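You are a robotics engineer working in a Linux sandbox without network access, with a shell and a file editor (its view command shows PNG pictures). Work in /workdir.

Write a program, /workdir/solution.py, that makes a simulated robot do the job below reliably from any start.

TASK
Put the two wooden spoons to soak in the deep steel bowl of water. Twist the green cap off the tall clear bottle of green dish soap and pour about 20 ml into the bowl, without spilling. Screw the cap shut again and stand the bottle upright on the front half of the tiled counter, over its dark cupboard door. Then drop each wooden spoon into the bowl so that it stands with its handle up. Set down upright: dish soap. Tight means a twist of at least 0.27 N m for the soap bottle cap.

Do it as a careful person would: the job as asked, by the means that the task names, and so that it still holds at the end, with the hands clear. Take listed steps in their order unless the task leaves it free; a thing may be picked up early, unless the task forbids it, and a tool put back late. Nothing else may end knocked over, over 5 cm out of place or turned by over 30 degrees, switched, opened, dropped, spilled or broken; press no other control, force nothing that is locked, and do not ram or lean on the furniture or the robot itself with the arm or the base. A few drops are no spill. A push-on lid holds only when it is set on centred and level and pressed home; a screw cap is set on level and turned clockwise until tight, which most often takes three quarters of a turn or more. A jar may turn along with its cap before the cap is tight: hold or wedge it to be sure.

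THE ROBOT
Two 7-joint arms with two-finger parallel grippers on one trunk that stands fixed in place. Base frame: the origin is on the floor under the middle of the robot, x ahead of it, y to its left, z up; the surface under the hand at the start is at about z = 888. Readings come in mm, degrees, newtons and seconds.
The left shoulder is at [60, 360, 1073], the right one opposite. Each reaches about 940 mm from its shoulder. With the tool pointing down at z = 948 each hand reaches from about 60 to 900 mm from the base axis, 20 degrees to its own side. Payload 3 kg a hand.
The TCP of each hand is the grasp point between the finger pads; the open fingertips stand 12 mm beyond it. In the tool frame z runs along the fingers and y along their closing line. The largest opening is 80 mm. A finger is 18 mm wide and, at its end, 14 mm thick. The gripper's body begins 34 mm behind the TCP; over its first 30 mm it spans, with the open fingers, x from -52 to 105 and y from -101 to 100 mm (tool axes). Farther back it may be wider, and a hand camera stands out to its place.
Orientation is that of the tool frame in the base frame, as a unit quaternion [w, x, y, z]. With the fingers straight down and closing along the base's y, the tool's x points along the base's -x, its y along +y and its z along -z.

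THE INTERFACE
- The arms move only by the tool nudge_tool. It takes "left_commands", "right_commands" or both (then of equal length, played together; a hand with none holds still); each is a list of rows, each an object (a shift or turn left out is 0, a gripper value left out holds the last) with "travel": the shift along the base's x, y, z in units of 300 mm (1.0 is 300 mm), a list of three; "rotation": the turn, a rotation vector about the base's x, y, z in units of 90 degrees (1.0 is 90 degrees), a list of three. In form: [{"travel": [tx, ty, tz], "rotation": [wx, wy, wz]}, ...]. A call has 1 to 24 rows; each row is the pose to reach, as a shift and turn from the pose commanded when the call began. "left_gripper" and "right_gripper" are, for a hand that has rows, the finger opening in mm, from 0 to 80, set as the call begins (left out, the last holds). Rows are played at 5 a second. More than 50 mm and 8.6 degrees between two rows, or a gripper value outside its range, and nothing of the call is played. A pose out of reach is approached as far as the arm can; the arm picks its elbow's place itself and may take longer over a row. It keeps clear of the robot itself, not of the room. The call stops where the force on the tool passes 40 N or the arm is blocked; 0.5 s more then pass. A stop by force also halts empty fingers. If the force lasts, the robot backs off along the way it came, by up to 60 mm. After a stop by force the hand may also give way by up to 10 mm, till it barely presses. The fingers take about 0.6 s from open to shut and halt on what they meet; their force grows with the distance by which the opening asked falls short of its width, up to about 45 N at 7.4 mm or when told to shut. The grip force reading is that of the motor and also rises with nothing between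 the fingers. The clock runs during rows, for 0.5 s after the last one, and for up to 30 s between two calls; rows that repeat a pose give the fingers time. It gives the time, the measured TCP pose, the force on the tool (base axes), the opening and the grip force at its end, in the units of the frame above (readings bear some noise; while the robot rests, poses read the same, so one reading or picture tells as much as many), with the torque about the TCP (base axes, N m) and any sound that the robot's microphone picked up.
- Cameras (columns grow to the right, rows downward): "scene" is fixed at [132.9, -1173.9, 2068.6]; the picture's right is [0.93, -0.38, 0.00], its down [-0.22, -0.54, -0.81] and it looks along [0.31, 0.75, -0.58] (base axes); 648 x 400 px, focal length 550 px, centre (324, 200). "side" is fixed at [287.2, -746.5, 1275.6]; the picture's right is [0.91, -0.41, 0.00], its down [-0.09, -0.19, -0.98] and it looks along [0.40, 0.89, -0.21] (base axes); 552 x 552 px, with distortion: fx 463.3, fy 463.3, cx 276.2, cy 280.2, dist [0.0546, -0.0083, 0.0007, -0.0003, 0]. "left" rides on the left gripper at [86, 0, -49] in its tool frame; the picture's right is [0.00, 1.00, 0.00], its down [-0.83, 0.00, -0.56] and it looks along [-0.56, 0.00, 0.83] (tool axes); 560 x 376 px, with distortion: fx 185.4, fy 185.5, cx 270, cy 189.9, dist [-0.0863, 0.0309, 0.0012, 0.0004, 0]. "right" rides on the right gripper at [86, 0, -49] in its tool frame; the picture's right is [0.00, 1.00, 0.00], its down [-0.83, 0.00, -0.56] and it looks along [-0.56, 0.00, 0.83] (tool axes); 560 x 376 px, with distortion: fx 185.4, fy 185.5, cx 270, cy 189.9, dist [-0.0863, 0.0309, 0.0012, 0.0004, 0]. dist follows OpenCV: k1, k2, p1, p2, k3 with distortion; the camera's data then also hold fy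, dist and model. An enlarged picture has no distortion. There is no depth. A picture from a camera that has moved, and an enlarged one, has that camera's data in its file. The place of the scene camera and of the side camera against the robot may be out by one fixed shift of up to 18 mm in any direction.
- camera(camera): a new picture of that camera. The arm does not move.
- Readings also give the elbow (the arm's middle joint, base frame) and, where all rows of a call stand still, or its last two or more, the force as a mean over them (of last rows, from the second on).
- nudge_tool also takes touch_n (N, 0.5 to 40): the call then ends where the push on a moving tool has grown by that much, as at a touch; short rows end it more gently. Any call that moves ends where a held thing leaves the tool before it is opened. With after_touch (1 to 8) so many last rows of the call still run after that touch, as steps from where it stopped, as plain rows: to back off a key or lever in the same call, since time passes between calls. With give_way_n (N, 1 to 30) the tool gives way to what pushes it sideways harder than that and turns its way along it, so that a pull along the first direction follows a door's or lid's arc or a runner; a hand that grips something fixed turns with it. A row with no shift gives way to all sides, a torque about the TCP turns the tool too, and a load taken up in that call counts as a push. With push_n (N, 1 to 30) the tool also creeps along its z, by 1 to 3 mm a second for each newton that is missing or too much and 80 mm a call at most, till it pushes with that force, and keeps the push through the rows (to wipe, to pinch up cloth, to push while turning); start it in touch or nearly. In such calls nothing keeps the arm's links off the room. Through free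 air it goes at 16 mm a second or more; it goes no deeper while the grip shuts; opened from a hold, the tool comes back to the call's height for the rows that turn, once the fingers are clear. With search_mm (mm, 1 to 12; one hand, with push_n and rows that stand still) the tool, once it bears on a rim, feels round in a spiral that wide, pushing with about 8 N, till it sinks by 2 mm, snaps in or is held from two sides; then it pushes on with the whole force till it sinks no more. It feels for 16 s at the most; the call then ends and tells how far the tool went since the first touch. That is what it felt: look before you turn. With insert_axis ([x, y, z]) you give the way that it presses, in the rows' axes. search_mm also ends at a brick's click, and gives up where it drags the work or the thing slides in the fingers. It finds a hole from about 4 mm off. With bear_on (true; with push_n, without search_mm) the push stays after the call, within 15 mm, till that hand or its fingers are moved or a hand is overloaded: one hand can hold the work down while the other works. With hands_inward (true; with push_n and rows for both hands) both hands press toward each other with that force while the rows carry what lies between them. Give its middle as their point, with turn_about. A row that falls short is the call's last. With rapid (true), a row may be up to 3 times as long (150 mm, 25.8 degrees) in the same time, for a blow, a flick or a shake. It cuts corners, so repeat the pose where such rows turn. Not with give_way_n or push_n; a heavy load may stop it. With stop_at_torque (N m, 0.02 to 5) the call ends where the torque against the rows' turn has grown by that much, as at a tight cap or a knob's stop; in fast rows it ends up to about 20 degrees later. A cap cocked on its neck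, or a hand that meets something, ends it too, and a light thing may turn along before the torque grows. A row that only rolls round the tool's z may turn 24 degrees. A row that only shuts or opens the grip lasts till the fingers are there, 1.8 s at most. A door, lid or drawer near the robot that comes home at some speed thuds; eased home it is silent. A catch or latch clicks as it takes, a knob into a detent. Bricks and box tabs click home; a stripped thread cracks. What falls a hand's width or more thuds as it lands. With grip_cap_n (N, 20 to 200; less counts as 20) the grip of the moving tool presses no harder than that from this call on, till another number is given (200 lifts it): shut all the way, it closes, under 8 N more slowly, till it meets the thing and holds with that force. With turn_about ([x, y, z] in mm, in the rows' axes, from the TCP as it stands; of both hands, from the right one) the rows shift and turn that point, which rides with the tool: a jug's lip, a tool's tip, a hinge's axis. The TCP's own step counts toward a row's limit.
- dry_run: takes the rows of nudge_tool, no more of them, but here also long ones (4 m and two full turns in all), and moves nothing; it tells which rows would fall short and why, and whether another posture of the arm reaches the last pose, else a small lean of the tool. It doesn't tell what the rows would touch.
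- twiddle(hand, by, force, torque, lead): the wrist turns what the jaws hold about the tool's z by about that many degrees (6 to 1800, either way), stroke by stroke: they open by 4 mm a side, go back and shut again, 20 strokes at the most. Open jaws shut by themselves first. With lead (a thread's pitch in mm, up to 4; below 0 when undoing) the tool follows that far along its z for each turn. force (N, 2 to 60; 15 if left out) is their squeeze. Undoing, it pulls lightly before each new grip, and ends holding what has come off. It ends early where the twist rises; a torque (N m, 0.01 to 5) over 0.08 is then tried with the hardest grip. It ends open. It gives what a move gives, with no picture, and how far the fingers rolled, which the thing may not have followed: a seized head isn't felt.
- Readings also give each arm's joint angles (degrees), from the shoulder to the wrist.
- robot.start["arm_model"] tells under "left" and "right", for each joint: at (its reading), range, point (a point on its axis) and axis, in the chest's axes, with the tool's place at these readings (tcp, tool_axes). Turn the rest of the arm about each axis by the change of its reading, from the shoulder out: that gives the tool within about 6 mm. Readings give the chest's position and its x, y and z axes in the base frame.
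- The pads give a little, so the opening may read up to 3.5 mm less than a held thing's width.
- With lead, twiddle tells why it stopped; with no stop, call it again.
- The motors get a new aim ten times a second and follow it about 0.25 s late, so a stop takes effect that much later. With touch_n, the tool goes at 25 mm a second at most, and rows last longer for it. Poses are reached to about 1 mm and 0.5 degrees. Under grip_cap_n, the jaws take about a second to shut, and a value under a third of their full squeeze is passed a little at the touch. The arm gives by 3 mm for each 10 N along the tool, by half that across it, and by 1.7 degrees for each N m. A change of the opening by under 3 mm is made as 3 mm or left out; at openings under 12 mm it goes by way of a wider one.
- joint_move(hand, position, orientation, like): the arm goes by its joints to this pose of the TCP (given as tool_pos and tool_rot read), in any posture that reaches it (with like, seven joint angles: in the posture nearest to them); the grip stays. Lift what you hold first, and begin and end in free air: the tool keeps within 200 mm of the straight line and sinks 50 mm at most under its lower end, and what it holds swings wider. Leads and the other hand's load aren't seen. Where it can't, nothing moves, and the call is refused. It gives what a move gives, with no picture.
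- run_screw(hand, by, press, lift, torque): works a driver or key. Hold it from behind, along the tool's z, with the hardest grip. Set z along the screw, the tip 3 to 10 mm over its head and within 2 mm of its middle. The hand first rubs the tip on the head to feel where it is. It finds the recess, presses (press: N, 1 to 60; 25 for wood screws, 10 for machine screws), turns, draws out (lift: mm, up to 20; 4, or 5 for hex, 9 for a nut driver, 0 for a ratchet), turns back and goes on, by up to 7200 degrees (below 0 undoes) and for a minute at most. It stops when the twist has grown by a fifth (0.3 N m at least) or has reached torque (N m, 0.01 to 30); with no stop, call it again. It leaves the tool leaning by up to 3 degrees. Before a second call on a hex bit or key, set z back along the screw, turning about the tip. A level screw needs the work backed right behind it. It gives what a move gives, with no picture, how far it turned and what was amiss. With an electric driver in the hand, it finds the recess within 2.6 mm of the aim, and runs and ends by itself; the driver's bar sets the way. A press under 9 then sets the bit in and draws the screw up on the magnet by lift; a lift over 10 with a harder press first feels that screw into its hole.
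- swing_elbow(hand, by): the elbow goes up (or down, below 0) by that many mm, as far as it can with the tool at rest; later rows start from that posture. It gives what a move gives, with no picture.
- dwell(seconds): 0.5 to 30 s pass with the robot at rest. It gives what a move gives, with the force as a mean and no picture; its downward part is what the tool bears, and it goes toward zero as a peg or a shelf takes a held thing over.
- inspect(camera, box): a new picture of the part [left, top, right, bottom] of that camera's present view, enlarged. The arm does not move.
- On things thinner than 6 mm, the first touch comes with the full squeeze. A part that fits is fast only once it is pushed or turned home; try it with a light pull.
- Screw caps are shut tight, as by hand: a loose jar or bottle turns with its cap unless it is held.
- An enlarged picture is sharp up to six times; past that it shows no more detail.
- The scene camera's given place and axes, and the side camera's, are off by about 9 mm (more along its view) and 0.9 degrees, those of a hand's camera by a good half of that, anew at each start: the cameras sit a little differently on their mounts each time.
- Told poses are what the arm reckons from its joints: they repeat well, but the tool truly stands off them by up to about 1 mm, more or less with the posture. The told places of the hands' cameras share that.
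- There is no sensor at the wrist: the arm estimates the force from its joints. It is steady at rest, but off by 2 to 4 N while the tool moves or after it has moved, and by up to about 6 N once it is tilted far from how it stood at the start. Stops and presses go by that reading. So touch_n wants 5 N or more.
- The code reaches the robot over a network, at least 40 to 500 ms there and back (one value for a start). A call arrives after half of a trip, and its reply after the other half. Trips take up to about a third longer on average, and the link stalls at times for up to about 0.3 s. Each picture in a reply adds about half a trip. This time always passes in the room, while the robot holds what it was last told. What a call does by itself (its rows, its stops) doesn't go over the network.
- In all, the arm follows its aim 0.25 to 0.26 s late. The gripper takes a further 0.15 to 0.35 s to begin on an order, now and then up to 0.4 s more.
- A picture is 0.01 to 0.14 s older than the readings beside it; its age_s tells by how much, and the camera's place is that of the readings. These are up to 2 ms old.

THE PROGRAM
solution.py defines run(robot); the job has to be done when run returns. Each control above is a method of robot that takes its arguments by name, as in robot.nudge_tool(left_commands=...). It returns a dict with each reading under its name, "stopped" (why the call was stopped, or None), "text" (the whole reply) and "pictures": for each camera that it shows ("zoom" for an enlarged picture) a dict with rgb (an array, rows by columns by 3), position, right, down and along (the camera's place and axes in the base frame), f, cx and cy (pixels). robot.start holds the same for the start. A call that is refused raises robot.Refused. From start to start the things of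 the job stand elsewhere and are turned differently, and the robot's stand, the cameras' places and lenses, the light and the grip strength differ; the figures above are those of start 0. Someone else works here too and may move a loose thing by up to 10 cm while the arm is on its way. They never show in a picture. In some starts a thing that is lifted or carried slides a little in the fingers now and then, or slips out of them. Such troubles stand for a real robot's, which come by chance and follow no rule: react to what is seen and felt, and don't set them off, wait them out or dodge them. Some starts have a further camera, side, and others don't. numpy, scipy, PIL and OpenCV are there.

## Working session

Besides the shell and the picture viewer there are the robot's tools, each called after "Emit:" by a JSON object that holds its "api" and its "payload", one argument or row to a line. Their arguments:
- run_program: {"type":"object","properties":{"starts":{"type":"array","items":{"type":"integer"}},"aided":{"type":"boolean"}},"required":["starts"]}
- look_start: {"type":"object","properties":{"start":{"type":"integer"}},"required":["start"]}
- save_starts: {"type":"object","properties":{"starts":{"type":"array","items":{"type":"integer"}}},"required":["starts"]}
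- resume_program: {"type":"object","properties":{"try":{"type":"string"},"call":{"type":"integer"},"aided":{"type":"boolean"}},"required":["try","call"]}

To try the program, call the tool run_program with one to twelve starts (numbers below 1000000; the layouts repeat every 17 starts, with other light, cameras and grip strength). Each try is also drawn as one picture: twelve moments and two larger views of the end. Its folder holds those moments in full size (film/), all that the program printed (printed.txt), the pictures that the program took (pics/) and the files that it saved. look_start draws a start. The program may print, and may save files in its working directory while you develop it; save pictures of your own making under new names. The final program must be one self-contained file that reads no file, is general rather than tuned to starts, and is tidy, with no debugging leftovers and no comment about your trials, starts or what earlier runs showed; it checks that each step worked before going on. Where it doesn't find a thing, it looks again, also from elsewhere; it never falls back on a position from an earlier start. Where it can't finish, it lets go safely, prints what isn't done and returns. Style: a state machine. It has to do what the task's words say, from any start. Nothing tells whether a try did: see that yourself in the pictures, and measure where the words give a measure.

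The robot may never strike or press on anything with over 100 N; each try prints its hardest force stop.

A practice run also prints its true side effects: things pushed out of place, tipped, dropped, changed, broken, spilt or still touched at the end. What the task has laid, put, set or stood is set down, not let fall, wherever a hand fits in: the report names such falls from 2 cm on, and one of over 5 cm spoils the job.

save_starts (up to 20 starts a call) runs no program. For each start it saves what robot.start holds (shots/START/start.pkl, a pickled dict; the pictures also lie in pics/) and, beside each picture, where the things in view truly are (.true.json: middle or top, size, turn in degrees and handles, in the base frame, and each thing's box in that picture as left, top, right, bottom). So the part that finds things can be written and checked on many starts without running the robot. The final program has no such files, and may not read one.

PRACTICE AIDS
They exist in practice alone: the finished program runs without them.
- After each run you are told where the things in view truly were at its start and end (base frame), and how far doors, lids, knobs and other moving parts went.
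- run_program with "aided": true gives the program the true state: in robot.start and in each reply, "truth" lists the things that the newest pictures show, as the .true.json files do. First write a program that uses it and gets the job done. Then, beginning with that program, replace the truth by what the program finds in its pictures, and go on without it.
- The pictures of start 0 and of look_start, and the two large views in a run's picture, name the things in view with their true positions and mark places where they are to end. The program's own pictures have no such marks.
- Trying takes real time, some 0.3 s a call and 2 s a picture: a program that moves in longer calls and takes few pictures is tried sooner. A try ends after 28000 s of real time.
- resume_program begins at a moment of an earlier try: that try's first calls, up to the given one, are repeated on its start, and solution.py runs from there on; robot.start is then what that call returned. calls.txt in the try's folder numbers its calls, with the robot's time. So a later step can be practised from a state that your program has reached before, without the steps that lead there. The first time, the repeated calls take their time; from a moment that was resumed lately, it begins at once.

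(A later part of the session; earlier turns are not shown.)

View /workdir/runs/011_start1/film.png

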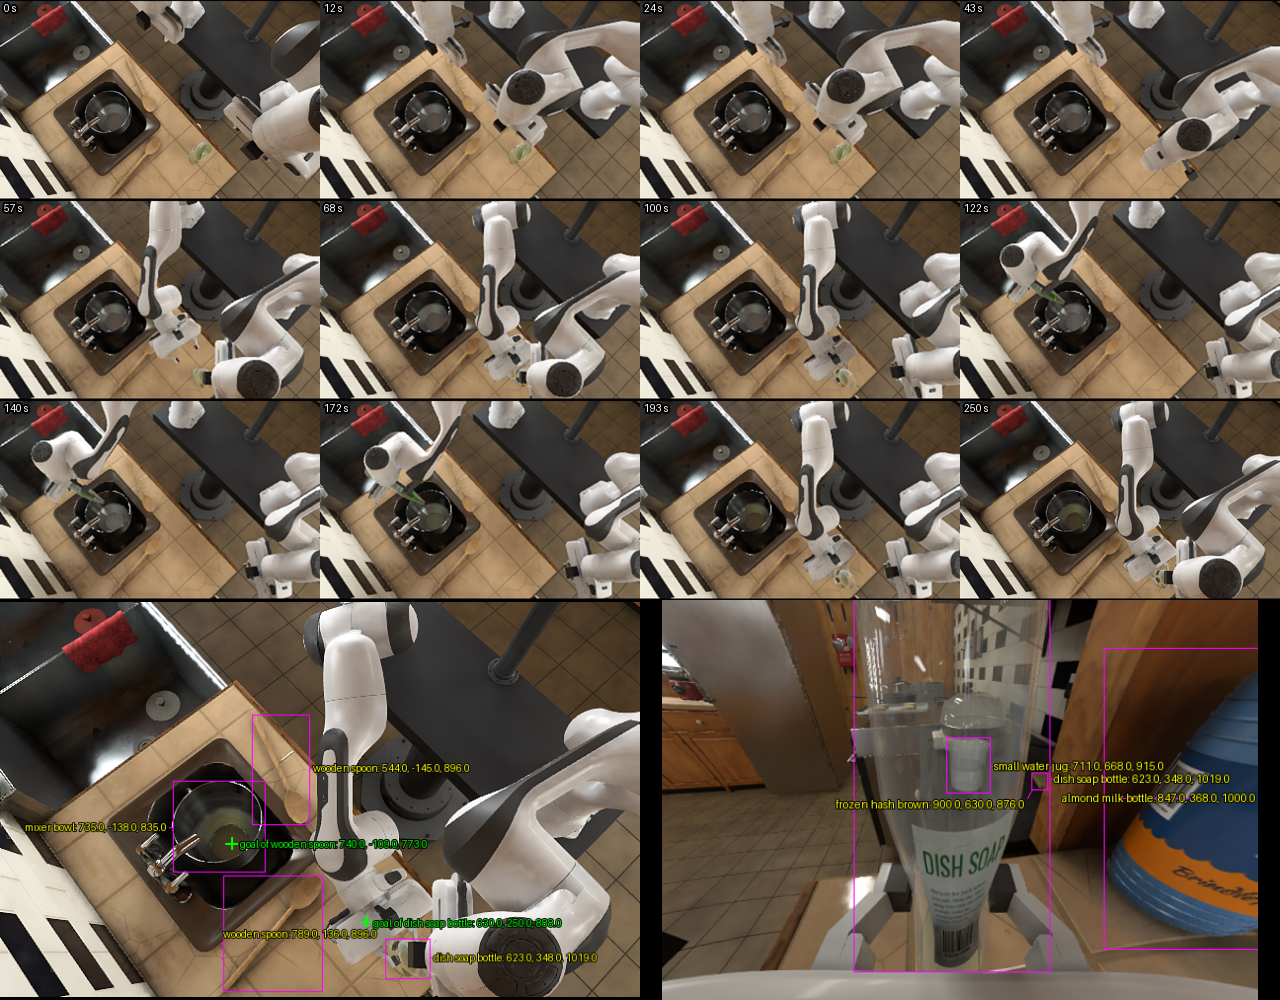

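```bash
cd /workdir && wc -l dev/*.py && cat dev/a_base.py dev/b_rig.py dev/c_view.py
```

```text
   95 dev/a_base.py
   63 dev/b_rig.py
  107 dev/c_view.py
   57 dev/d_room.py
   47 dev/dbg.py
   88 dev/e_spoons.py
  130 dev/f_things.py
   24 dev/fake.py
  177 dev/g_plan.py
  101 dev/h_ways.py
  242 dev/j_job.py
   23 dev/load.py
   11 dev/t1.py
   10 dev/t2.py
    9 dev/t3.py
    8 dev/t4.py
 1192 total
import cv2
import numpy as np
from scipy import ndimage, optimize, spatial
from scipy.spatial.transform import Rotation

# Lengths are in mm, angles in degrees, volumes in ml; places are in the base frame.
# A pose is [x, y, z, yaw, lean]: fingers down and the camera facing yaw, swung toward yaw by lean.
UP = np.array([0.0, 0.0, 1.0])
HANDS = ("left", "right")
CAMERA_AT = np.array([86.0, 0.0, -49.0])    # a hand camera's place in its tool frame


class Trouble(Exception):
    """A step did not work."""


# ---------------------------------------------------------------- geometry

def turn(vector):
    return Rotation.from_rotvec(np.radians(vector)).as_matrix()


def turn_of(matrix):
    return np.degrees(Rotation.from_matrix(matrix).as_rotvec())


def vector(*parts):
    return np.stack(np.broadcast_arrays(*parts), -1).astype(float)


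def heading(azimuth):
    return vector(np.cos(np.radians(azimuth)), np.sin(np.radians(azimuth)), 0)


def azimuth_of(way):
    return np.degrees(np.arctan2(way[..., 1], way[..., 0]))


def wrap(angle, period=360.0):
    return (angle + period / 2) % period - period / 2


def norm(way):
    return np.linalg.norm(way, axis=-1)


def at_height(point, z):
    return vector(point[..., 0], point[..., 1], z)


def pose_at(point, yaw=0.0, lean=0.0):
    return vector(*np.moveaxis(np.asarray(point), -1, 0), yaw, lean)


def moved(pose, shift):
    return pose_at(pose[..., :3] + shift, pose[..., 3], pose[..., 4])


def axes_of(pose):
    """The tool's x, y and z axes, as the columns of a matrix."""
    ahead, lean = heading(pose[..., 3]), np.radians(pose[..., 4:])
    return np.stack([-np.cos(lean) * ahead - np.sin(lean) * UP, np.cross(UP, ahead),
                     np.sin(lean) * ahead - np.cos(lean) * UP], -1)


def carrying(point, target, yaw, lean):
    """The pose that brings a point of the tool frame to the target."""
    pose = pose_at(target, yaw, lean)
    return moved(pose, -(axes_of(pose) @ np.asarray(point, float)[..., None])[..., 0])


def between(a, b, step, swing):
    """Poses along the straight way from pose a (left out) to pose b."""
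    change = b - a
    count = np.max(np.maximum(norm(change[..., :3]) / step, norm(change[..., 3:]) / swing))
    return [a + change * share for share in np.linspace(0, 1, max(int(np.ceil(count)), 1) + 1)[1:]]


def choices(*options):
    """Every combination of the options, as one flat array for each."""
    return [values.ravel() for values in np.meshgrid(*options, indexing="ij")]


def grid(rectangle, cell):
    return np.meshgrid(*(np.arange(low, high, cell) for low, high in rectangle), indexing="ij")


def corners(centre, reach):
    return centre + vector(*choices((-1, 1), (-1, 1), (-1, 1))) * reach


def polish(cost, guess, steps):
    """The nearest minimum of cost."""
    simplex = np.array(guess) + np.eye(len(guess) + 1, len(guess)) * steps
    return optimize.minimize(cost, guess, method="Nelder-Mead", options={"initial_simplex": simplex, "xatol": 0.02})


# ---------------------------------------------------------------- the robot

class Rig:
    """The robot's controls in terms of poses."""

    def __init__(self, robot):
        self.robot, self.now = robot, robot.start
        self.yaw = dict.fromkeys(HANDS, 0.0)

    def call(self, name, **args):
        reply = getattr(self.robot, name)(**args)
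        if "left_tool_pos" in reply:
            self.now = reply
        return reply

    def tool(self, hand):
        w, x, y, z = self.now[hand + "_tool_rot"]
        return np.array(self.now[hand + "_tool_pos"], float), Rotation.from_quat([x, y, z, w]).as_matrix()

    def pose(self, hand):
        point, axes = self.tool(hand)
        yaw = self.yaw[hand] + wrap(azimuth_of(axes[:, 1]) - 90 - self.yaw[hand])
        return pose_at(point, yaw, np.degrees(np.arctan2(axes[:, 2] @ heading(yaw), -axes[2, 2])))

    def joints(self, hand):
        return np.array(self.now[hand + "_joint angles"], float)

    def width(self, hand):
        return self.now[hand + "_grip_width"]

    def move(self, hand, *poses, step=40.0, swing=8.0, **options):
        """Go through the poses in straight lines. Returns why the hand stopped early, or None."""
        poses = [self.pose(hand), *poses]
        way = [pose for a, b in zip(poses, poses[1:]) for pose in between(a, b, step, swing)] + poses[-1:]
        while way:
            point, axes = self.tool(hand)
            part, way = way[:20], way[20:]
            rows = [{"travel": ((pose[:3] - point) / 300).tolist(),
                     "rotation": (turn_of(axes_of(pose) @ axes.T) / 90).tolist()} for pose in part]
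            stopped = self.call("nudge_tool", **{hand + "_commands": rows}, **options)["stopped"]
            self.yaw[hand] = part[-1][3]
            if stopped:
                return stopped
        return None

    def reach(self, hand, *poses, **options):
        """A move that has to arrive."""
        stopped = self.move(hand, *poses, **options)
        if stopped or norm(self.pose(hand)[:3] - poses[-1][:3]) > 8:
            raise Trouble(f"the {hand} hand did not arrive ({stopped or 'out of reach'})")

    def shift(self, hand, by, **options):
        return self.move(hand, moved(self.pose(hand), by), **options)

    def grip(self, hand, width):
        rows = [{"travel": [0, 0, 0]}] * 3
        self.call("nudge_tool", **{hand + "_commands": rows, hand + "_gripper": float(width)})
        return self.width(hand)

    def wait(self, seconds):
        self.call("dwell", seconds=float(seconds))


# ---------------------------------------------------------------- pictures

class View:
    """A picture with its camera model."""

    def __init__(self, picture, shift=0.0, tiles=np.zeros(3)):
        self.rgb, self.tiles = np.asarray(picture["rgb"]), tiles
        self.size = np.array(self.rgb.shape[1::-1])
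        self.eye = np.array(picture["position"], float) + shift
        self.axes = np.array([picture["right"], picture["down"], picture["along"]], float)
        self.lens = np.array([[picture["f"], 0, picture["cx"]],
                              [0, picture.get("fy", picture["f"]), picture["cy"]], [0, 0, 1]], float)
        self.dist = np.array(picture.get("dist", np.zeros(5)), float)

    def project(self, points):
        local = (np.asarray(points, float) - self.eye) @ self.axes.T
        flat = np.clip(local[..., :2] / np.maximum(local[..., 2:], 1e-3), -6, 6)
        x, y = flat[..., 0], flat[..., 1]
        k1, k2, p1, p2, k3 = self.dist
        r2 = x * x + y * y
        gain = 1 + r2 * (k1 + r2 * (k2 + r2 * k3))
        bent = np.stack([x * gain + 2 * p1 * x * y + p2 * (r2 + 2 * x * x),
                         y * gain + 2 * p2 * x * y + p1 * (r2 + 2 * y * y)], -1)
        return bent * self.lens.diagonal()[:2] + self.lens[:2, 2]

    def sample(self, points, image):
        """The image at a grid of points, and which of them the picture holds."""
        pixels = self.project(points).astype(np.float32)
        seen = ((pixels >= 0) & (pixels <= self.size - 1)).all(-1)
        return cv2.remap(image.astype(np.float32), pixels[..., 0], pixels[..., 1], cv2.INTER_LINEAR,
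                         borderMode=cv2.BORDER_REPLICATE), seen

    def colours(self):
        """Logarithms of the red, green and blue values, counted from those of the tiles."""
        return np.log(cv2.GaussianBlur(self.rgb.astype(np.float32), (0, 0), 0.8) + 5) - self.tiles


class Eyes:
    """The two hand cameras, with their true mounts and the tiles' colour in each."""

    def __init__(self, rig):
        self.rig = rig
        self.mount = {hand: np.zeros(3) for hand in HANDS}
        self.tiles = {hand: np.zeros(3) for hand in HANDS}
        self.lens = {hand: View(rig.now["pictures"][hand]) for hand in HANDS}
        self.facing = {hand: self.lens[hand].axes @ rig.tool(hand)[1] for hand in HANDS}

    def view(self, hand, picture):
        return View(picture, self.rig.tool(hand)[1] @ self.mount[hand], self.tiles[hand])

    def whole(self, hand):
        return self.view(hand, self.rig.call("camera", camera=hand)["pictures"][hand])

    def zoom(self, hand, points):
        """An enlarged picture that holds the points."""
        lens, (point, axes) = self.lens[hand], self.rig.tool(hand)
        lens.eye, lens.axes = point + axes @ (CAMERA_AT + self.mount[hand]), self.facing[hand] @ axes.T
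        pixels = lens.project(points)
        low = np.clip(pixels.min(0), 0, lens.size - 20)
        high = np.clip(pixels.max(0), low + 20, lens.size)
        box = [int(edge) for edge in (*low, *high)]
        return self.view(hand, self.rig.call("inspect", camera=hand, box=box)["pictures"]["zoom"])

    def calibrate(self, hand):
        """Find the camera's mount by a look at the fingers. Returns whether that worked."""
        self.mount[hand] = np.zeros(3)
        point, axes = self.rig.tool(hand)
        box = point + corners(np.array([9, 0, 4]), [0, 30, 28]) @ axes.T
        self.rig.grip(hand, 0)
        self.rig.wait(0.5)
        shut = self.zoom(hand, box)
        self.rig.grip(hand, 80)
        self.rig.wait(0.5)
        self.mount[hand], match = find_mount(shut, self.zoom(hand, box), (point, axes))
        return match > 0.45


def find_mount(shut, opened, tool):
    """How far a hand camera sits from its told place (tool axes), by the outline of the shut fingers."""
    face, tip, pad, back, length, cell = 9.0, 12.0, 8.1, 12.8, 15.2, 0.2
    z, y = grid(((-30, 36), (-34, 34)), cell)
    plane = tool[0] + vector(face, y, z) @ tool[1].T
    slopes = [np.gradient(cv2.GaussianBlur(view.sample(plane, view.colours()[..., 1])[0], (0, 0), 1.5))
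              for view in (shut, opened)]
    across, ends, sides = (np.tanh(slope / 0.1) for slope in (
        slopes[0][1], abs(slopes[0][0]) - abs(slopes[1][0]), abs(slopes[0][1]) - abs(slopes[1][1])))
    best = (-np.inf,)
    for scale in np.arange(0.78, 1.3, 0.005):
        dz, dy = (axis / scale for axis in grid(((-22, 2), (-18, 18)), cell))
        beside = (dz < -1) & (dz > 1 - length)

        def line(offset):
            return np.maximum(0, 1 - abs(offset) * scale / cell)

        marks = ((across, line(abs(dy) - pad) * np.sign(dy) * beside),
                 (sides, line(abs(dy) - back) * beside),
                 (ends, line(dz) * (abs(dy) < back)))
        match = sum(cv2.matchTemplate(image, (mark / abs(mark).sum()).astype(np.float32), cv2.TM_CCORR)
                    for image, mark in marks)
        i, j = np.unravel_index(np.argmax(match), match.shape)
        if match[i, j] > best[0]:
            best = (match[i, j], scale, y[i, j] + 18, z[i, j] + 22)
    match, scale, y_tip, z_tip = best
    seen = np.array([face, y_tip, z_tip]) - CAMERA_AT
    return np.array([face, 0, tip]) - seen / scale - CAMERA_AT, float(match) / 3
```

```bash
cd /workdir && cat dev/j_job.py dev/dbg.py build.sh
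```

```text
# ---------------------------------------------------------------- the job

DOSE = 20.0
CAP_WIDTH, WAIST_WIDTH, PITCH = 30.4, 38.6, 3.3
CAP_YAW = -45.0    # the left hand's yaw over the bottle


class Job:
    """Each state is a method that returns the name of the next one, or raises Trouble."""

    def __init__(self, robot):
        self.start, self.rig = robot.start, Rig(robot)
        self.eyes = Eyes(self.rig)
        self.counter = self.planner = self.bowl = self.foot = self.work = None
        self.spoons = []

    # ------------------------------------------------------------ moving and looking about

    def travel(self, hand, pose, load=NO_LOAD, ignore=(), **options):
        ways = self.planner.ways(hand)
        ways.note(load=load[None])
        route(ways, pose, load="load", ignore=ignore)
        if not len(ways):
            raise Trouble(f"no free way for the {hand} hand")
        way = ways.first()
        self.rig.reach(hand, way["up"], way["over"], way["end"], **options)

    def park(self, hand):
        x = min(330, self.counter.origin[0] - 130)
        self.travel(hand, pose_at([x, 400 if hand == "left" else -450, 1300]))

    def lookout(self, hand):
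        return pose_at(self.counter.place(-60, -90 if hand == "left" else -400, 350))

    def look_over(self, hand, *areas):
        """Enlarged pictures of parts of the counter."""
        return [self.eyes.zoom(hand, self.counter.place(*choices(*area))) for area in areas]

    def look_for_bowl(self):
        view = self.eyes.zoom("right", corners(self.counter.place(*np.mean(SINK, 1), 20), [150, 170, 0]))
        bowl, match = find_bowl(view, self.counter)
        if match < 0.4:
            raise Trouble("the bowl is not to be seen")
        self.bowl = bowl
        self.planner.put("bowl", (bowl.centre + 15 * UP, 100, RIM_RADIUS + 5))

    def look_for_spoons(self, count):
        views = self.look_over("left", ((-150, 130), (-260, 170)), ((100, 415), (-340, 130)))
        views += self.look_over("right", ((-150, 60), (-645, -160)), ((50, 415), (-645, -120)))
        self.spoons = find_spoons(views, self.counter, count)
        self.planner.put("flat spoons", *[(at_height(point, TOP + 16), 16, 12) for spoon in self.spoons
                                          for point in spoon.at(np.linspace(20, SPOON, 12))])

    def note_bottle(self, foot):
        self.foot = foot
        self.planner.put("bottle", (foot + 215 * UP, 215, 40), (foot + 280 * UP, 70, 22))

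    def get_bearings(self):
        counter, match = max((find_counter(View(self.start["pictures"][name])) for name in ("right",)), key=lambda found: found[1])
        if match < 0.6:
            raise Trouble("the counter is not to be seen")
        self.counter, self.planner = counter, Planner(self.rig, self.start, counter)
        for hand in ("right", "left"):
            self.travel(hand, self.lookout(hand))
            if not self.eyes.calibrate(hand):
                raise Trouble(f"the {hand} camera does not show its fingers")
        counter, match = find_counter(self.eyes.whole("right"))
        if match > 0.6:
            self.counter = self.planner.counter = counter
        return "survey"

    def survey(self):
        views = []
        for hand in ("right", "left"):
            self.travel(hand, self.lookout(hand))
            views.append(self.eyes.whole(hand))
            views[-1].tiles = self.eyes.tiles[hand] = tile_colour(views[-1], self.counter)
        foot = find_foot(views, self.counter.origin, 220)
        if foot is None:
            raise Trouble("the soap bottle is not to be seen")
        self.note_bottle(foot)
        self.look_for_bowl()
        self.look_for_spoons(2)
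        self.work = plan_work(self.planner, self.bowl, self.spoons)
        return "place_bottle"

    # ------------------------------------------------------------ the bottle

    def look_at_cap(self, yaw, height):
        """Hover over the cap, following it if it has been moved, and note where the bottle stands."""
        for _ in range(3):
            self.travel("left", pose_at(self.foot + (CAP_GRIP + height) * UP, yaw), ignore=("bottle",))
            foot, match = find_cap(self.eyes.zoom("left", corners(self.foot + CAP_GRIP * UP, [34, 34, 10])), self.foot, 16)
            if match > 0.6 and norm(foot - self.foot) < 12:
                return self.note_bottle(foot)
            if match <= 0.6:
                height = max(height, 75)
                self.travel("left", pose_at(self.foot + (CAP_GRIP + height) * UP, yaw), ignore=("bottle",))
                foot, match = find_cap(self.eyes.whole("left"), self.foot, 130)
            if match < 0.25:
                break
            self.note_bottle(foot)
        raise Trouble("the cap is not to be seen")

    def look_at_yaw(self):
        yaw, match = find_yaw(self.eyes.zoom("left", corners(self.foot + 10 * UP, [58, 58, 10])), self.foot)
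        if match < 0.4:
            raise Trouble("the bottle's foot is not to be seen")
        return yaw

    def take_cap(self, yaw):
        self.rig.grip("left", 60)
        self.look_at_cap(yaw, 40)
        pose = pose_at(self.foot + CAP_GRIP * UP, self.rig.pose("left")[3])
        if self.rig.move("left", pose, touch_n=8) or abs(self.rig.grip("left", 0) - CAP_WIDTH) > 2.5:
            raise Trouble("the fingers missed the cap")

    def leave_cap(self):
        self.rig.grip("left", 60)
        self.rig.shift("left", 60 * UP)

    def carry_bottle(self, place, twist):
        """Lift the shut bottle by its cap, and set it down at a place, turned by twist."""
        self.take_cap(CAP_YAW - twist)
        start = self.rig.pose("left")
        path = np.linspace(self.foot, place, 12)
        spoons = [spoon.at(np.linspace(0, SPOON, 30)) for spoon in self.spoons]
        lift = 24 if spoons and spatial.distance.cdist(path, np.concatenate(spoons)).min() < 70 else 8
        end = pose_at(place + CAP_GRIP * UP, start[3] + twist)
        self.rig.reach("left", moved(start, lift * UP), step=8)
        self.rig.reach("left", moved(end, lift * UP), step=15, swing=6)
        self.rig.move("left", moved(end, -1 * UP), step=3, touch_n=6)
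        self.note_bottle(place)
        self.leave_cap()

    def place_bottle(self):
        place, azimuth = self.work
        for _ in range(4):
            self.look_at_cap(CAP_YAW, 75)
            twist = wrap(azimuth - self.look_at_yaw(), 180)
            if norm(self.foot - place) < 10 and abs(twist) < 5:
                self.work = (self.foot, azimuth - twist)
                return "hold_bottle"
            self.carry_bottle(place, twist)
        raise Trouble("the bottle does not stay where it is put")

    def hold_bottle(self):
        rig, (place, azimuth) = self.rig, self.work
        ways = self.planner.ways("right")
        hold_ways(ways, place[None], [azimuth])
        if not len(ways):
            raise Trouble("the right hand can't reach the bottle")
        way = ways.first()
        rig.reach("right", way["high"], way["before"], right_gripper=80.0)
        self.look_at_cap(CAP_YAW, 75)
        if norm(self.foot - place) > 5:
            raise Trouble("the bottle has been moved")
        rig.reach("right", way["hold"], step=20)
        if abs(rig.grip("right", 0) - WAIST_WIDTH) > 3:
            raise Trouble("the fingers missed the bottle's waist")
        self.hold = way["hold"]
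        return "open_bottle"

    def open_bottle(self):
        rig = self.rig
        self.take_cap(CAP_YAW)
        for _ in range(3):
            reply = rig.call("twiddle", hand="left", by=-720, force=45, torque=1.0, lead=-PITCH)
            if "come off" in reply["text"]:
                self.seat = rig.pose("left")
                if not rig.shift("left", 20 * UP, touch_n=9):
                    break
                rig.move("left", self.seat)
        else:
            raise Trouble("the cap does not come off")
        rig.shift("left", 35 * UP)
        if abs(rig.width("left") - CAP_WIDTH) > 2.5:
            raise Trouble("the cap is not in the hand")
        ways = gauge_ways(self.planner, *self.work, ignore=("bottle",))
        if not len(ways):
            raise Trouble("the left hand can't get to where it sees the soap")
        self.gauge = ways.first()
        rig.reach("left", self.gauge["above"], self.gauge["aside"], self.gauge["gauge"], step=30)
        self.full, self.shown = self.read_level()
        self.left, self.tilt = self.full, None
        return "pour"

    def read_level(self):
        foot, azimuth = self.work
        volume, shift, misfit = find_soap(self.eyes.zoom("left", corners(foot + 12 * UP, [52, 52, 22])), foot, azimuth)
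        if misfit > 1.0:
            raise Trouble("the soap's level can't be read")
        return volume, shift

    def pour(self):
        rig = self.rig
        if self.tilt is None:
            tilt = 100 + (48.5 - (self.full - DOSE + 4)) / 5.2
        else:
            tilt = self.tilt + min((self.left - self.full + DOSE) / 5.5, 2.5)
        self.tilt = tilt
        ways = self.planner.ways("right")
        pour_ways(ways, self.bowl)
        ways.rank(-abs(ways["aim"] - 90) / 100, 1)
        if not len(ways):
            raise Trouble("the bottle can't be brought over the bowl")
        way = ways.first()
        there = [way[name] for name in ("lifted", "away", "near", "ready", "level")]
        rig.reach("right", *there, step=30, swing=6)
        rig.reach("right", *[pour_pose(way["lip"], way["yaw"], angle) for angle in np.linspace(93, tilt, 8)])
        rig.wait(10)
        rig.reach("right", *there[::-1], moved(self.hold, 25 * UP), step=30, swing=6)
        rig.move("right", self.hold, touch_n=6)
        self.left, shift = self.read_level()
        print("poured", self.full, self.left, tilt, shift - self.shown)
        return "pour" if self.full - self.left < DOSE - 1.5 else "close_bottle"

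    def close_bottle(self):
        rig = self.rig
        over = moved(self.seat, 55 * UP)
        rig.reach("left", self.gauge["aside"], over, step=30)
        rig.reach("left", moved(self.seat, 20 * UP), step=15)
        rig.move("left", moved(self.seat, -4 * UP), touch_n=6)
        reply = rig.call("twiddle", hand="left", by=720, force=45, torque=0.45, lead=PITCH)
        self.leave_cap()
        self.look_at_cap(CAP_YAW, 75)
        return "stand_bottle"

    def stand_bottle(self):
        rig = self.rig
        rig.grip("right", 80)
        rig.reach("right", moved(self.hold, -100 * heading(self.work[1])), step=20)
        self.travel("right", self.lookout("right"))
        return None


def run(robot):
    job, state = Job(robot), "get_bearings"
    while state:
        state = getattr(job, state)()


import pickle,time,sys,json
np.set_printoptions(precision=1,suppress=True,linewidth=200)
def _log(*a):
    with open('log.txt','a') as f: print(*a,file=f)
def _fmt(x):
    if isinstance(x,(tuple,list)): return '('+', '.join(_fmt(y) for y in x)+')'
    if isinstance(x,(float,np.floating)): return '%.2f'%x
    if isinstance(x,Spoon): return 'Spoon%s az %.1f m %.2f'%(x.at(149.5),azimuth_of(x.way),x.match)
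    if isinstance(x,Bowl): return 'Bowl%s%s'%(x.centre,turn_of(x.axes)[:2])
    if isinstance(x,Counter): return 'Counter%s %.1f'%(x.origin,x.yaw)
    return str(x)
def _hook():
    n=[0,0]; call=Rig.call; view=Eyes.view
    def call2(self,name,**a):
        n[0]+=1; r=call(self,name,**a)
        if name not in ('camera','inspect'):
            h=a.get('hand') or ('left' if 'left_commands' in a else 'right')
            txt=' | '.join(l for l in r['text'].split('\n') if not l.startswith(('left_','right_','chest','clock')))
            _log(n[0],'t%.0f'%r['clock'],name[:5],h[0],{k:v for k,v in a.items() if 'commands' not in k and k!='hand'} or '',self.pose(h),'F',np.array(r[h+'_ft_force']),'w',r[h+'_grip_width'],'q',np.round(r[h+'_joint angles']).astype(int).tolist(),txt if r['stopped'] or name=='twiddle' or len(txt)>75 else '')
        if 'truth' in r and name in ('camera','inspect'): _log('   truth',[(t['name'][-6:],t['centre'],t['yaw'],t['tilt']) for t in r['truth'] if 'centre' in t and ('soap' in t['name'] or 'spoon' in t['name'])])
        return r
    def view2(self,hand,pic):
        v=view(self,hand,pic); f=sys._getframe(2)
        while f.f_code.co_name.startswith('<'): f=f.f_back
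        name='v%03d_%s_%s'%(n[0],hand[0],f.f_code.co_name); pickle.dump((v.__dict__,self.rig.pose(hand),{k:x for k,x in self.rig.now.items() if k not in('pictures','arm_model')}),open(name+'.pkl','wb')); _log(n[0],name)
        return v
    Rig.call=call2; Eyes.view=view2
    def wrapf(name):
        f=globals()[name]
        def g(*a,**k):
            t=time.time(); r=f(*a,**k); _log('   ',name,_fmt(r),'%.1fs'%(time.time()-t)); return r
        globals()[name]=g
    for name in list(globals()):
        if name.startswith(('find_','plan_')): wrapf(name)
    def wraps(name):
        f=getattr(Job,name)
        def g(self,*a,**k):
            _log('=====',name,n[0])
            try: pickle.dump({k:v for k,v in self.__dict__.items() if k not in ('start','rig','eyes','planner')},open('state_%03d.pkl'%n[0],'wb')) if 0 else None
            except Exception as e: _log(e)
            return f(self,*a,**k)
        setattr(Job,name,g)
    for name in ('survey','place_bottle','hold_bottle','open_bottle','pour','close_bottle','stand_bottle','choose_spoon','take_spoon','soak_spoon','shift_spoon','drag_spoon','check'):
        if hasattr(Job,name): wraps(name)
if 'NOHOOK' not in globals(): _hook()
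cd /workdir; if [ "$1" = final ]; then cat dev/[a-z]_*.py > solution.py; else cat dev/[a-z]_*.py dev/dbg.py $1 > solution.py; fi; python3 -c "import ast;ast.parse(open('solution.py').read())"; wc -l solution.py
```

```bash
cd /workdir && cat dev/d_room.py dev/e_spoons.py dev/f_things.py
```

```text
# ---------------------------------------------------------------- the counter

# The counter's frame has its origin on the tiles, mid-way over the cupboard door, x toward the wall.
TOP = 888.0
TILES = ((-148.0, 415.0), (-645.0, 180.0))
SINK = ((-43.0, 301.0), (-553.0, -172.0))


def inside(x, y, rectangle, margin=0.0):
    (x0, x1), (y0, y1) = rectangle
    return (x > x0 + margin) & (x < x1 - margin) & (y > y0 + margin) & (y < y1 - margin)


class Counter:
    def __init__(self, x, y, yaw):
        self.origin, self.yaw, self.axes = np.array([x, y, TOP]), float(yaw), turn([0, 0, yaw])

    def place(self, x, y, height=0.0):
        return self.origin + vector(x, y, height) @ self.axes.T

    def local(self, points):
        return (np.asarray(points, float) - self.origin) @ self.axes


def warmth(view):
    """High on the beige tiles, low on steel, wall and floor."""
    rgb = cv2.GaussianBlur(view.rgb.astype(np.float32), (0, 0), 1.0)
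    return rgb[..., 0] - rgb[..., 2]


def find_counter(view):
    """Match the pattern of tiles round the sink. Returns the counter and the match, 0 to 1."""
    cell, window, field = 4.0, ((-136.0, 400.0), (-700.0, -60.0)), ((0.0, 1400.0), (-900.0, 600.0))
    wx, wy = grid(window, cell)
    pattern = (inside(wx, wy, TILES) & ~inside(wx, wy, SINK)).astype(np.float32)
    warm, (x, y), best = warmth(view), grid(field, cell), (-1.0,)
    for yaw in range(-24, 25, 3):
        frame = Counter(0, 0, yaw)
        flat, seen = view.sample(frame.place(x, y), warm)
        match = cv2.matchTemplate(np.where(seen, flat, np.float32(10)), pattern, cv2.TM_CCOEFF_NORMED)
        i, j = np.unravel_index(np.argmax(match), match.shape)
        best = max(best, (match[i, j], *frame.place(x[i, j] - window[0][0], y[i, j] - window[1][0])[:2], yaw))

    def mismatch(pose):
        flat, seen = view.sample(Counter(*pose).place(wx, wy), warm)
        return -np.corrcoef(np.where(seen, flat, 10).ravel(), pattern.ravel())[0, 1]

    fit = polish(mismatch, best[1:], [4, 4, 1])
    return Counter(*fit.x), -fit.fun


def tile_colour(view, counter):
    x, y = grid(TILES, 8.0)
    colour, seen = view.sample(counter.place(x, y), view.colours() + view.tiles)
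    return np.median(colour[seen & ~inside(x, y, SINK, -10) & (y < 60) & (x < 300)], 0)


# ---------------------------------------------------------------- finding the spoons

SPOON, HEAD, HEAD_WIDTH, HANDLE = 299.0, 78.0, 48.0, 12.0    # length, head's length, widths
AREA = ((-200.0, 440.0), (-680.0, 215.0))


class Spoon:
    """A spoon by the tip of its head and the direction from its handle to that tip."""

    def __init__(self, tip, way, match=1.0):
        self.tip, self.way, self.match = tip, way, match

    def at(self, distance):
        return self.tip - np.multiply.outer(distance, self.way)


def wood_map(views, counter, cell):
    """How much deeper in colour than the tiles round it each place of the counter is, 0 to 1."""
    def blur(image, width):
        small = cv2.resize(image.astype(np.float32), None, fx=0.25, fy=0.25, interpolation=cv2.INTER_AREA)
        return cv2.resize(cv2.GaussianBlur(small, (0, 0), width / cell / 4), image.shape[::-1])

    x, y = grid(AREA, cell)
    points, total, weights = counter.place(x, y, 7.0), 0.0, 1e-6
    for view in views:
        colour, seen = view.sample(points, view.colours())
        red, green, blue = np.moveaxis(colour, -1, 0)
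        depth = red - blue
        plain = seen & (depth > -0.13) & (depth < 0.4) & (red > -0.8) & (abs(red - green - 0.4 * depth) < 0.07)
        plain &= ~ndimage.binary_dilation((depth > 0.4) & ~inside(x, y, SINK), iterations=int(5 / cell))
        ground = 0.0
        for _ in range(4):
            ground = blur(plain * np.clip(depth, ground - 0.05, ground + 0.04), 25) / (blur(plain, 25) + 0.02)
        reach = np.linalg.norm(points - view.eye, axis=-1)
        weight = plain * (view.lens[0, 0] * (view.eye[2] - TOP) / reach ** 2) ** 2
        total, weights = total + weight * np.clip((depth - ground) / 0.12, 0, 1), weights + weight
    return (total / weights * inside(x, y, TILES, -15)).astype(np.float32)


def spoon_patterns(back, across):
    """Weights for head and handle at places behind and beside the tip: positive on, negative round them."""
    def body(margin):
        head = np.hypot((back - HEAD / 2) / (HEAD / 2 + margin), across / (HEAD_WIDTH / 2 + margin)) < 1
        return head | ((back > HEAD / 2) & (back < SPOON + margin) & (abs(across) < HANDLE / 2 + margin))

    on, beside = body(0), body(13) & ~body(2)
    return np.array([(on & part) / (on & part).sum() - (beside & part) / (beside & part).sum()
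                     for part in (back < HEAD, back >= HEAD)], np.float32)


def find_spoons(views, counter, count):
    """Up to count spoons that lie on the counter, the clearest first."""
    fine, coarse, pad = 1.25, 2.5, 68
    wood, corner = wood_map(views, counter, fine), np.array(AREA)[:, 0]
    back, across = grid(((-15, SPOON + 15), (-40, 40.1)), fine)
    patterns = spoon_patterns(back, across)
    used = patterns.any(0)
    back, across, patterns = back[used], across[used], patterns[:, used]
    dx, dy = grid([(-pad * coarse, pad * coarse + 1)] * 2, coarse)

    def cells(x, y, yaw):
        offsets = np.outer(SPOON / 2 - back, heading(yaw)) + np.outer(across, heading(yaw + 90))
        return ((offsets[:, :2] + [x, y] - corner) / fine).T

    def matches(pose):
        return patterns @ ndimage.map_coordinates(wood, cells(*pose), order=1)

    spoons = []
    for _ in range(count):
        small, best = np.pad(cv2.GaussianBlur(wood, (0, 0), 1.0)[::2, ::2], pad), (-1.0,)
        for yaw in range(0, 360, 3):
            c, s, _ = heading(yaw)
            head, handle = (cv2.matchTemplate(small, pattern, cv2.TM_CCORR)
                            for pattern in spoon_patterns(SPOON / 2 - dx * c - dy * s, dy * c - dx * s))
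            match = np.maximum(head, 0) * np.maximum(handle, 0)
            index = np.unravel_index(np.argmax(match), match.shape)
            best = max(best, (match[index], *(corner + np.array(index) * coarse), yaw))
        pose = polish(lambda pose: -matches(pose).sum(), best[1:], [3, 3, 1.5]).x
        if matches(pose).min() < 0.33:
            break
        way = heading(pose[2] + counter.yaw)
        spoons.append(Spoon(counter.place(*pose[:2], HANDLE / 2) + way * SPOON / 2, way, matches(pose).min()))
        taken = np.zeros(wood.shape, np.uint8)
        taken[tuple(np.clip(cells(*pose).T[patterns.max(0) > 0].round(), 0, np.array(wood.shape) - 1).astype(int).T)] = 1
        wood = wood * (cv2.dilate(taken, np.ones((9, 9))) == 0)
    return spoons


# ---------------------------------------------------------------- finding the bottle and the bowl

CAP_RADIUS, CAP_LOW, CAP_HIGH = 15.2, 252.5, 267.5    # heights are over the bottle's foot
OVAL = 0.61                                           # the bottle's depth to its width
INSIDE = ([1.2, 10.0, 50.0, 100.0], [32.0, 39.5, 40.0, 31.0])    # heights, and half the inner width there
RIM_RADIUS, BOWL_DEPTH = 97.7, 146.0
RING = heading(np.arange(0, 360, 5))


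def greenness(view):
    """Above 0 where a picture is greener than the tiles and not blue, grey or white."""
    red, green, blue = np.moveaxis(view.colours(), -1, 0)
    return green - red - 0.43 * np.maximum(blue - red, -0.1) - np.maximum(blue - red - 0.45, 0)


def best_place(centre, reach, cell, score):
    """The place in a level square round centre that scores highest, and its score."""
    x, y = grid([(-reach, reach + cell / 2)] * 2, cell)
    places = centre + vector(x, y, 0).reshape(-1, 1, 3)
    scores = score(places)
    return places[np.argmax(scores), 0], float(scores.max())


def find_foot(views, centre, reach):
    """Where all the views see green soap just over the counter."""
    images = [np.clip(greenness(view) / 0.1, -1, 1.5) for view in views]
    disc = np.concatenate([RING[::9] * 7, RING[::6] * 17]) + 8 * UP

    def score(places):
        samples = [view.sample(places + disc, image) for view, image in zip(views, images)]
        return np.prod([np.maximum((green * seen).mean(1), 0) for green, seen in samples], 0) ** (1 / len(views))

    foot, match = best_place(at_height(centre, TOP), reach, 4.0, score)
    return foot if match > 0.4 else None


def find_cap(view, foot, reach):
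    """Fit the cap's outline. Returns the point under it at the height of foot, and the match."""
    image = np.clip(greenness(view) / 0.12, 0, 1)
    away = (RING @ (foot - view.eye) > 0)[:, None]
    edge = RING * CAP_RADIUS + UP * np.where(away, CAP_HIGH, CAP_LOW)
    match = 0.0
    for reach, cell, gap in ((reach, 2.0, 3.0), (4.0, 0.25, 0.8)):
        def score(places):
            (inner, seen), (outer, _) = (view.sample(places + edge + RING * side, image) for side in (-gap, gap))
            return ((inner - outer) * seen).mean(1)

        foot, match = best_place(foot, reach, cell, score)
    return foot, match


def oval(yaw):
    return (RING * [1, OVAL, 1]) @ turn([0, 0, yaw]).T


def find_yaw(view, foot):
    """The direction of the bottle's width, by the outline of its soap seen from above."""
    image = np.clip(greenness(view) / 0.07, 0, 1)
    matches = []
    for yaw in range(0, 180, 2):
        ring = oval(yaw)
        heights = np.where(ring @ (foot - view.eye) > 0, 16, 4)[:, None] * UP

        def score(places):
            inner, outer = (view.sample(places + ring * size + heights, image)[0] for size in (35, 43))
            return (inner - outer).mean(1)

        matches.append(best_place(foot, 9.0, 1.5, score)[1])
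    weights = np.maximum(matches - 0.9 * np.max(matches), 0) + 1e-9
    return azimuth_of(weights @ heading(np.arange(0, 360, 4))) / 2, max(matches)


class Bowl:
    def __init__(self, centre, tilt):
        self.centre, self.axes = centre, turn([*tilt, 0])
        self.bottom = centre - BOWL_DEPTH * self.axes[:, 2]

    def rim(self, radius=RIM_RADIUS):
        return self.centre + radius * RING @ self.axes.T


def find_bowl(view, counter):
    """Fit a circle to the bowl's rim, a thin bright line in the sink."""
    middle = counter.place(*np.mean(SINK, 1), 22)
    pixel = norm(view.eye - middle) / view.lens[0, 0]
    size = int(9 / pixel) | 1
    ridge = cv2.morphologyEx(view.colours()[..., 1], cv2.MORPH_TOPHAT, np.ones((size, size)))
    ridge = cv2.GaussianBlur(np.minimum(ridge / 0.4, 1), (0, 0), 1.5 / pixel)

    def score(rims):
        return view.sample(rims, ridge)[0].mean(1)

    best = (0.0,)
    for height in (-10, 0, 10):
        for tilt in ((0, 0), (8, 0), (-8, 0), (0, 8), (0, -8)):
            ring = Bowl(np.zeros(3), tilt).rim()
            centre, match = best_place(middle + height * UP, 70, 3.0, lambda places: score(places + ring))
            best = max(best, (match, *centre, *tilt))
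    fit = polish(lambda values: -score(Bowl(values[:3], values[3:]).rim()[None])[0], best[1:], 2)
    return Bowl(fit.x[:3], fit.x[3:]), -fit.fun


def soap_volume(level):
    heights = np.linspace(INSIDE[0][0], level, 100)
    return float(np.mean(np.pi * OVAL * np.interp(heights, *INSIDE) ** 2) * (level - heights[0]) / 1000)


def find_soap(view, foot, azimuth):
    """Fit the outline of the soap in the standing bottle. Returns its volume, the foot's shift and the misfit."""
    green = cv2.GaussianBlur(greenness(view), (0, 0), 1.0)
    green -= np.median(green)
    labels, count = ndimage.label(ndimage.binary_opening(green > 0.07, iterations=3))
    if not count:
        return None, np.zeros(3), np.inf
    soap = labels == 1 + np.argmax(np.bincount(labels.ravel())[1:])
    ways = RING[:, :2].T
    seen = (np.argwhere(soap)[:, ::-1] @ ways).max(0)
    pixel = norm(view.eye - foot) / view.lens[0, 0]

    def misfit(values):
        level, ahead, up, size, twist = values
        ring = oval(azimuth + twist)
        shape = np.concatenate([ring * np.interp(z, *INSIDE) + z * UP for z in (INSIDE[0][0], min(level, 10), level)])
        outline = view.project(foot + size * shape + ahead * heading(azimuth) + up * UP)
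        return np.r_[((outline @ ways).max(0) - seen) * pixel, 0.1 * twist]

    fit = optimize.least_squares(misfit, [15, 0, 0, 1, 0], loss="soft_l1", f_scale=0.3)
    return soap_volume(fit.x[0]), fit.x[1] * heading(azimuth) + fit.x[2] * UP, float(abs(fit.fun).mean())
```

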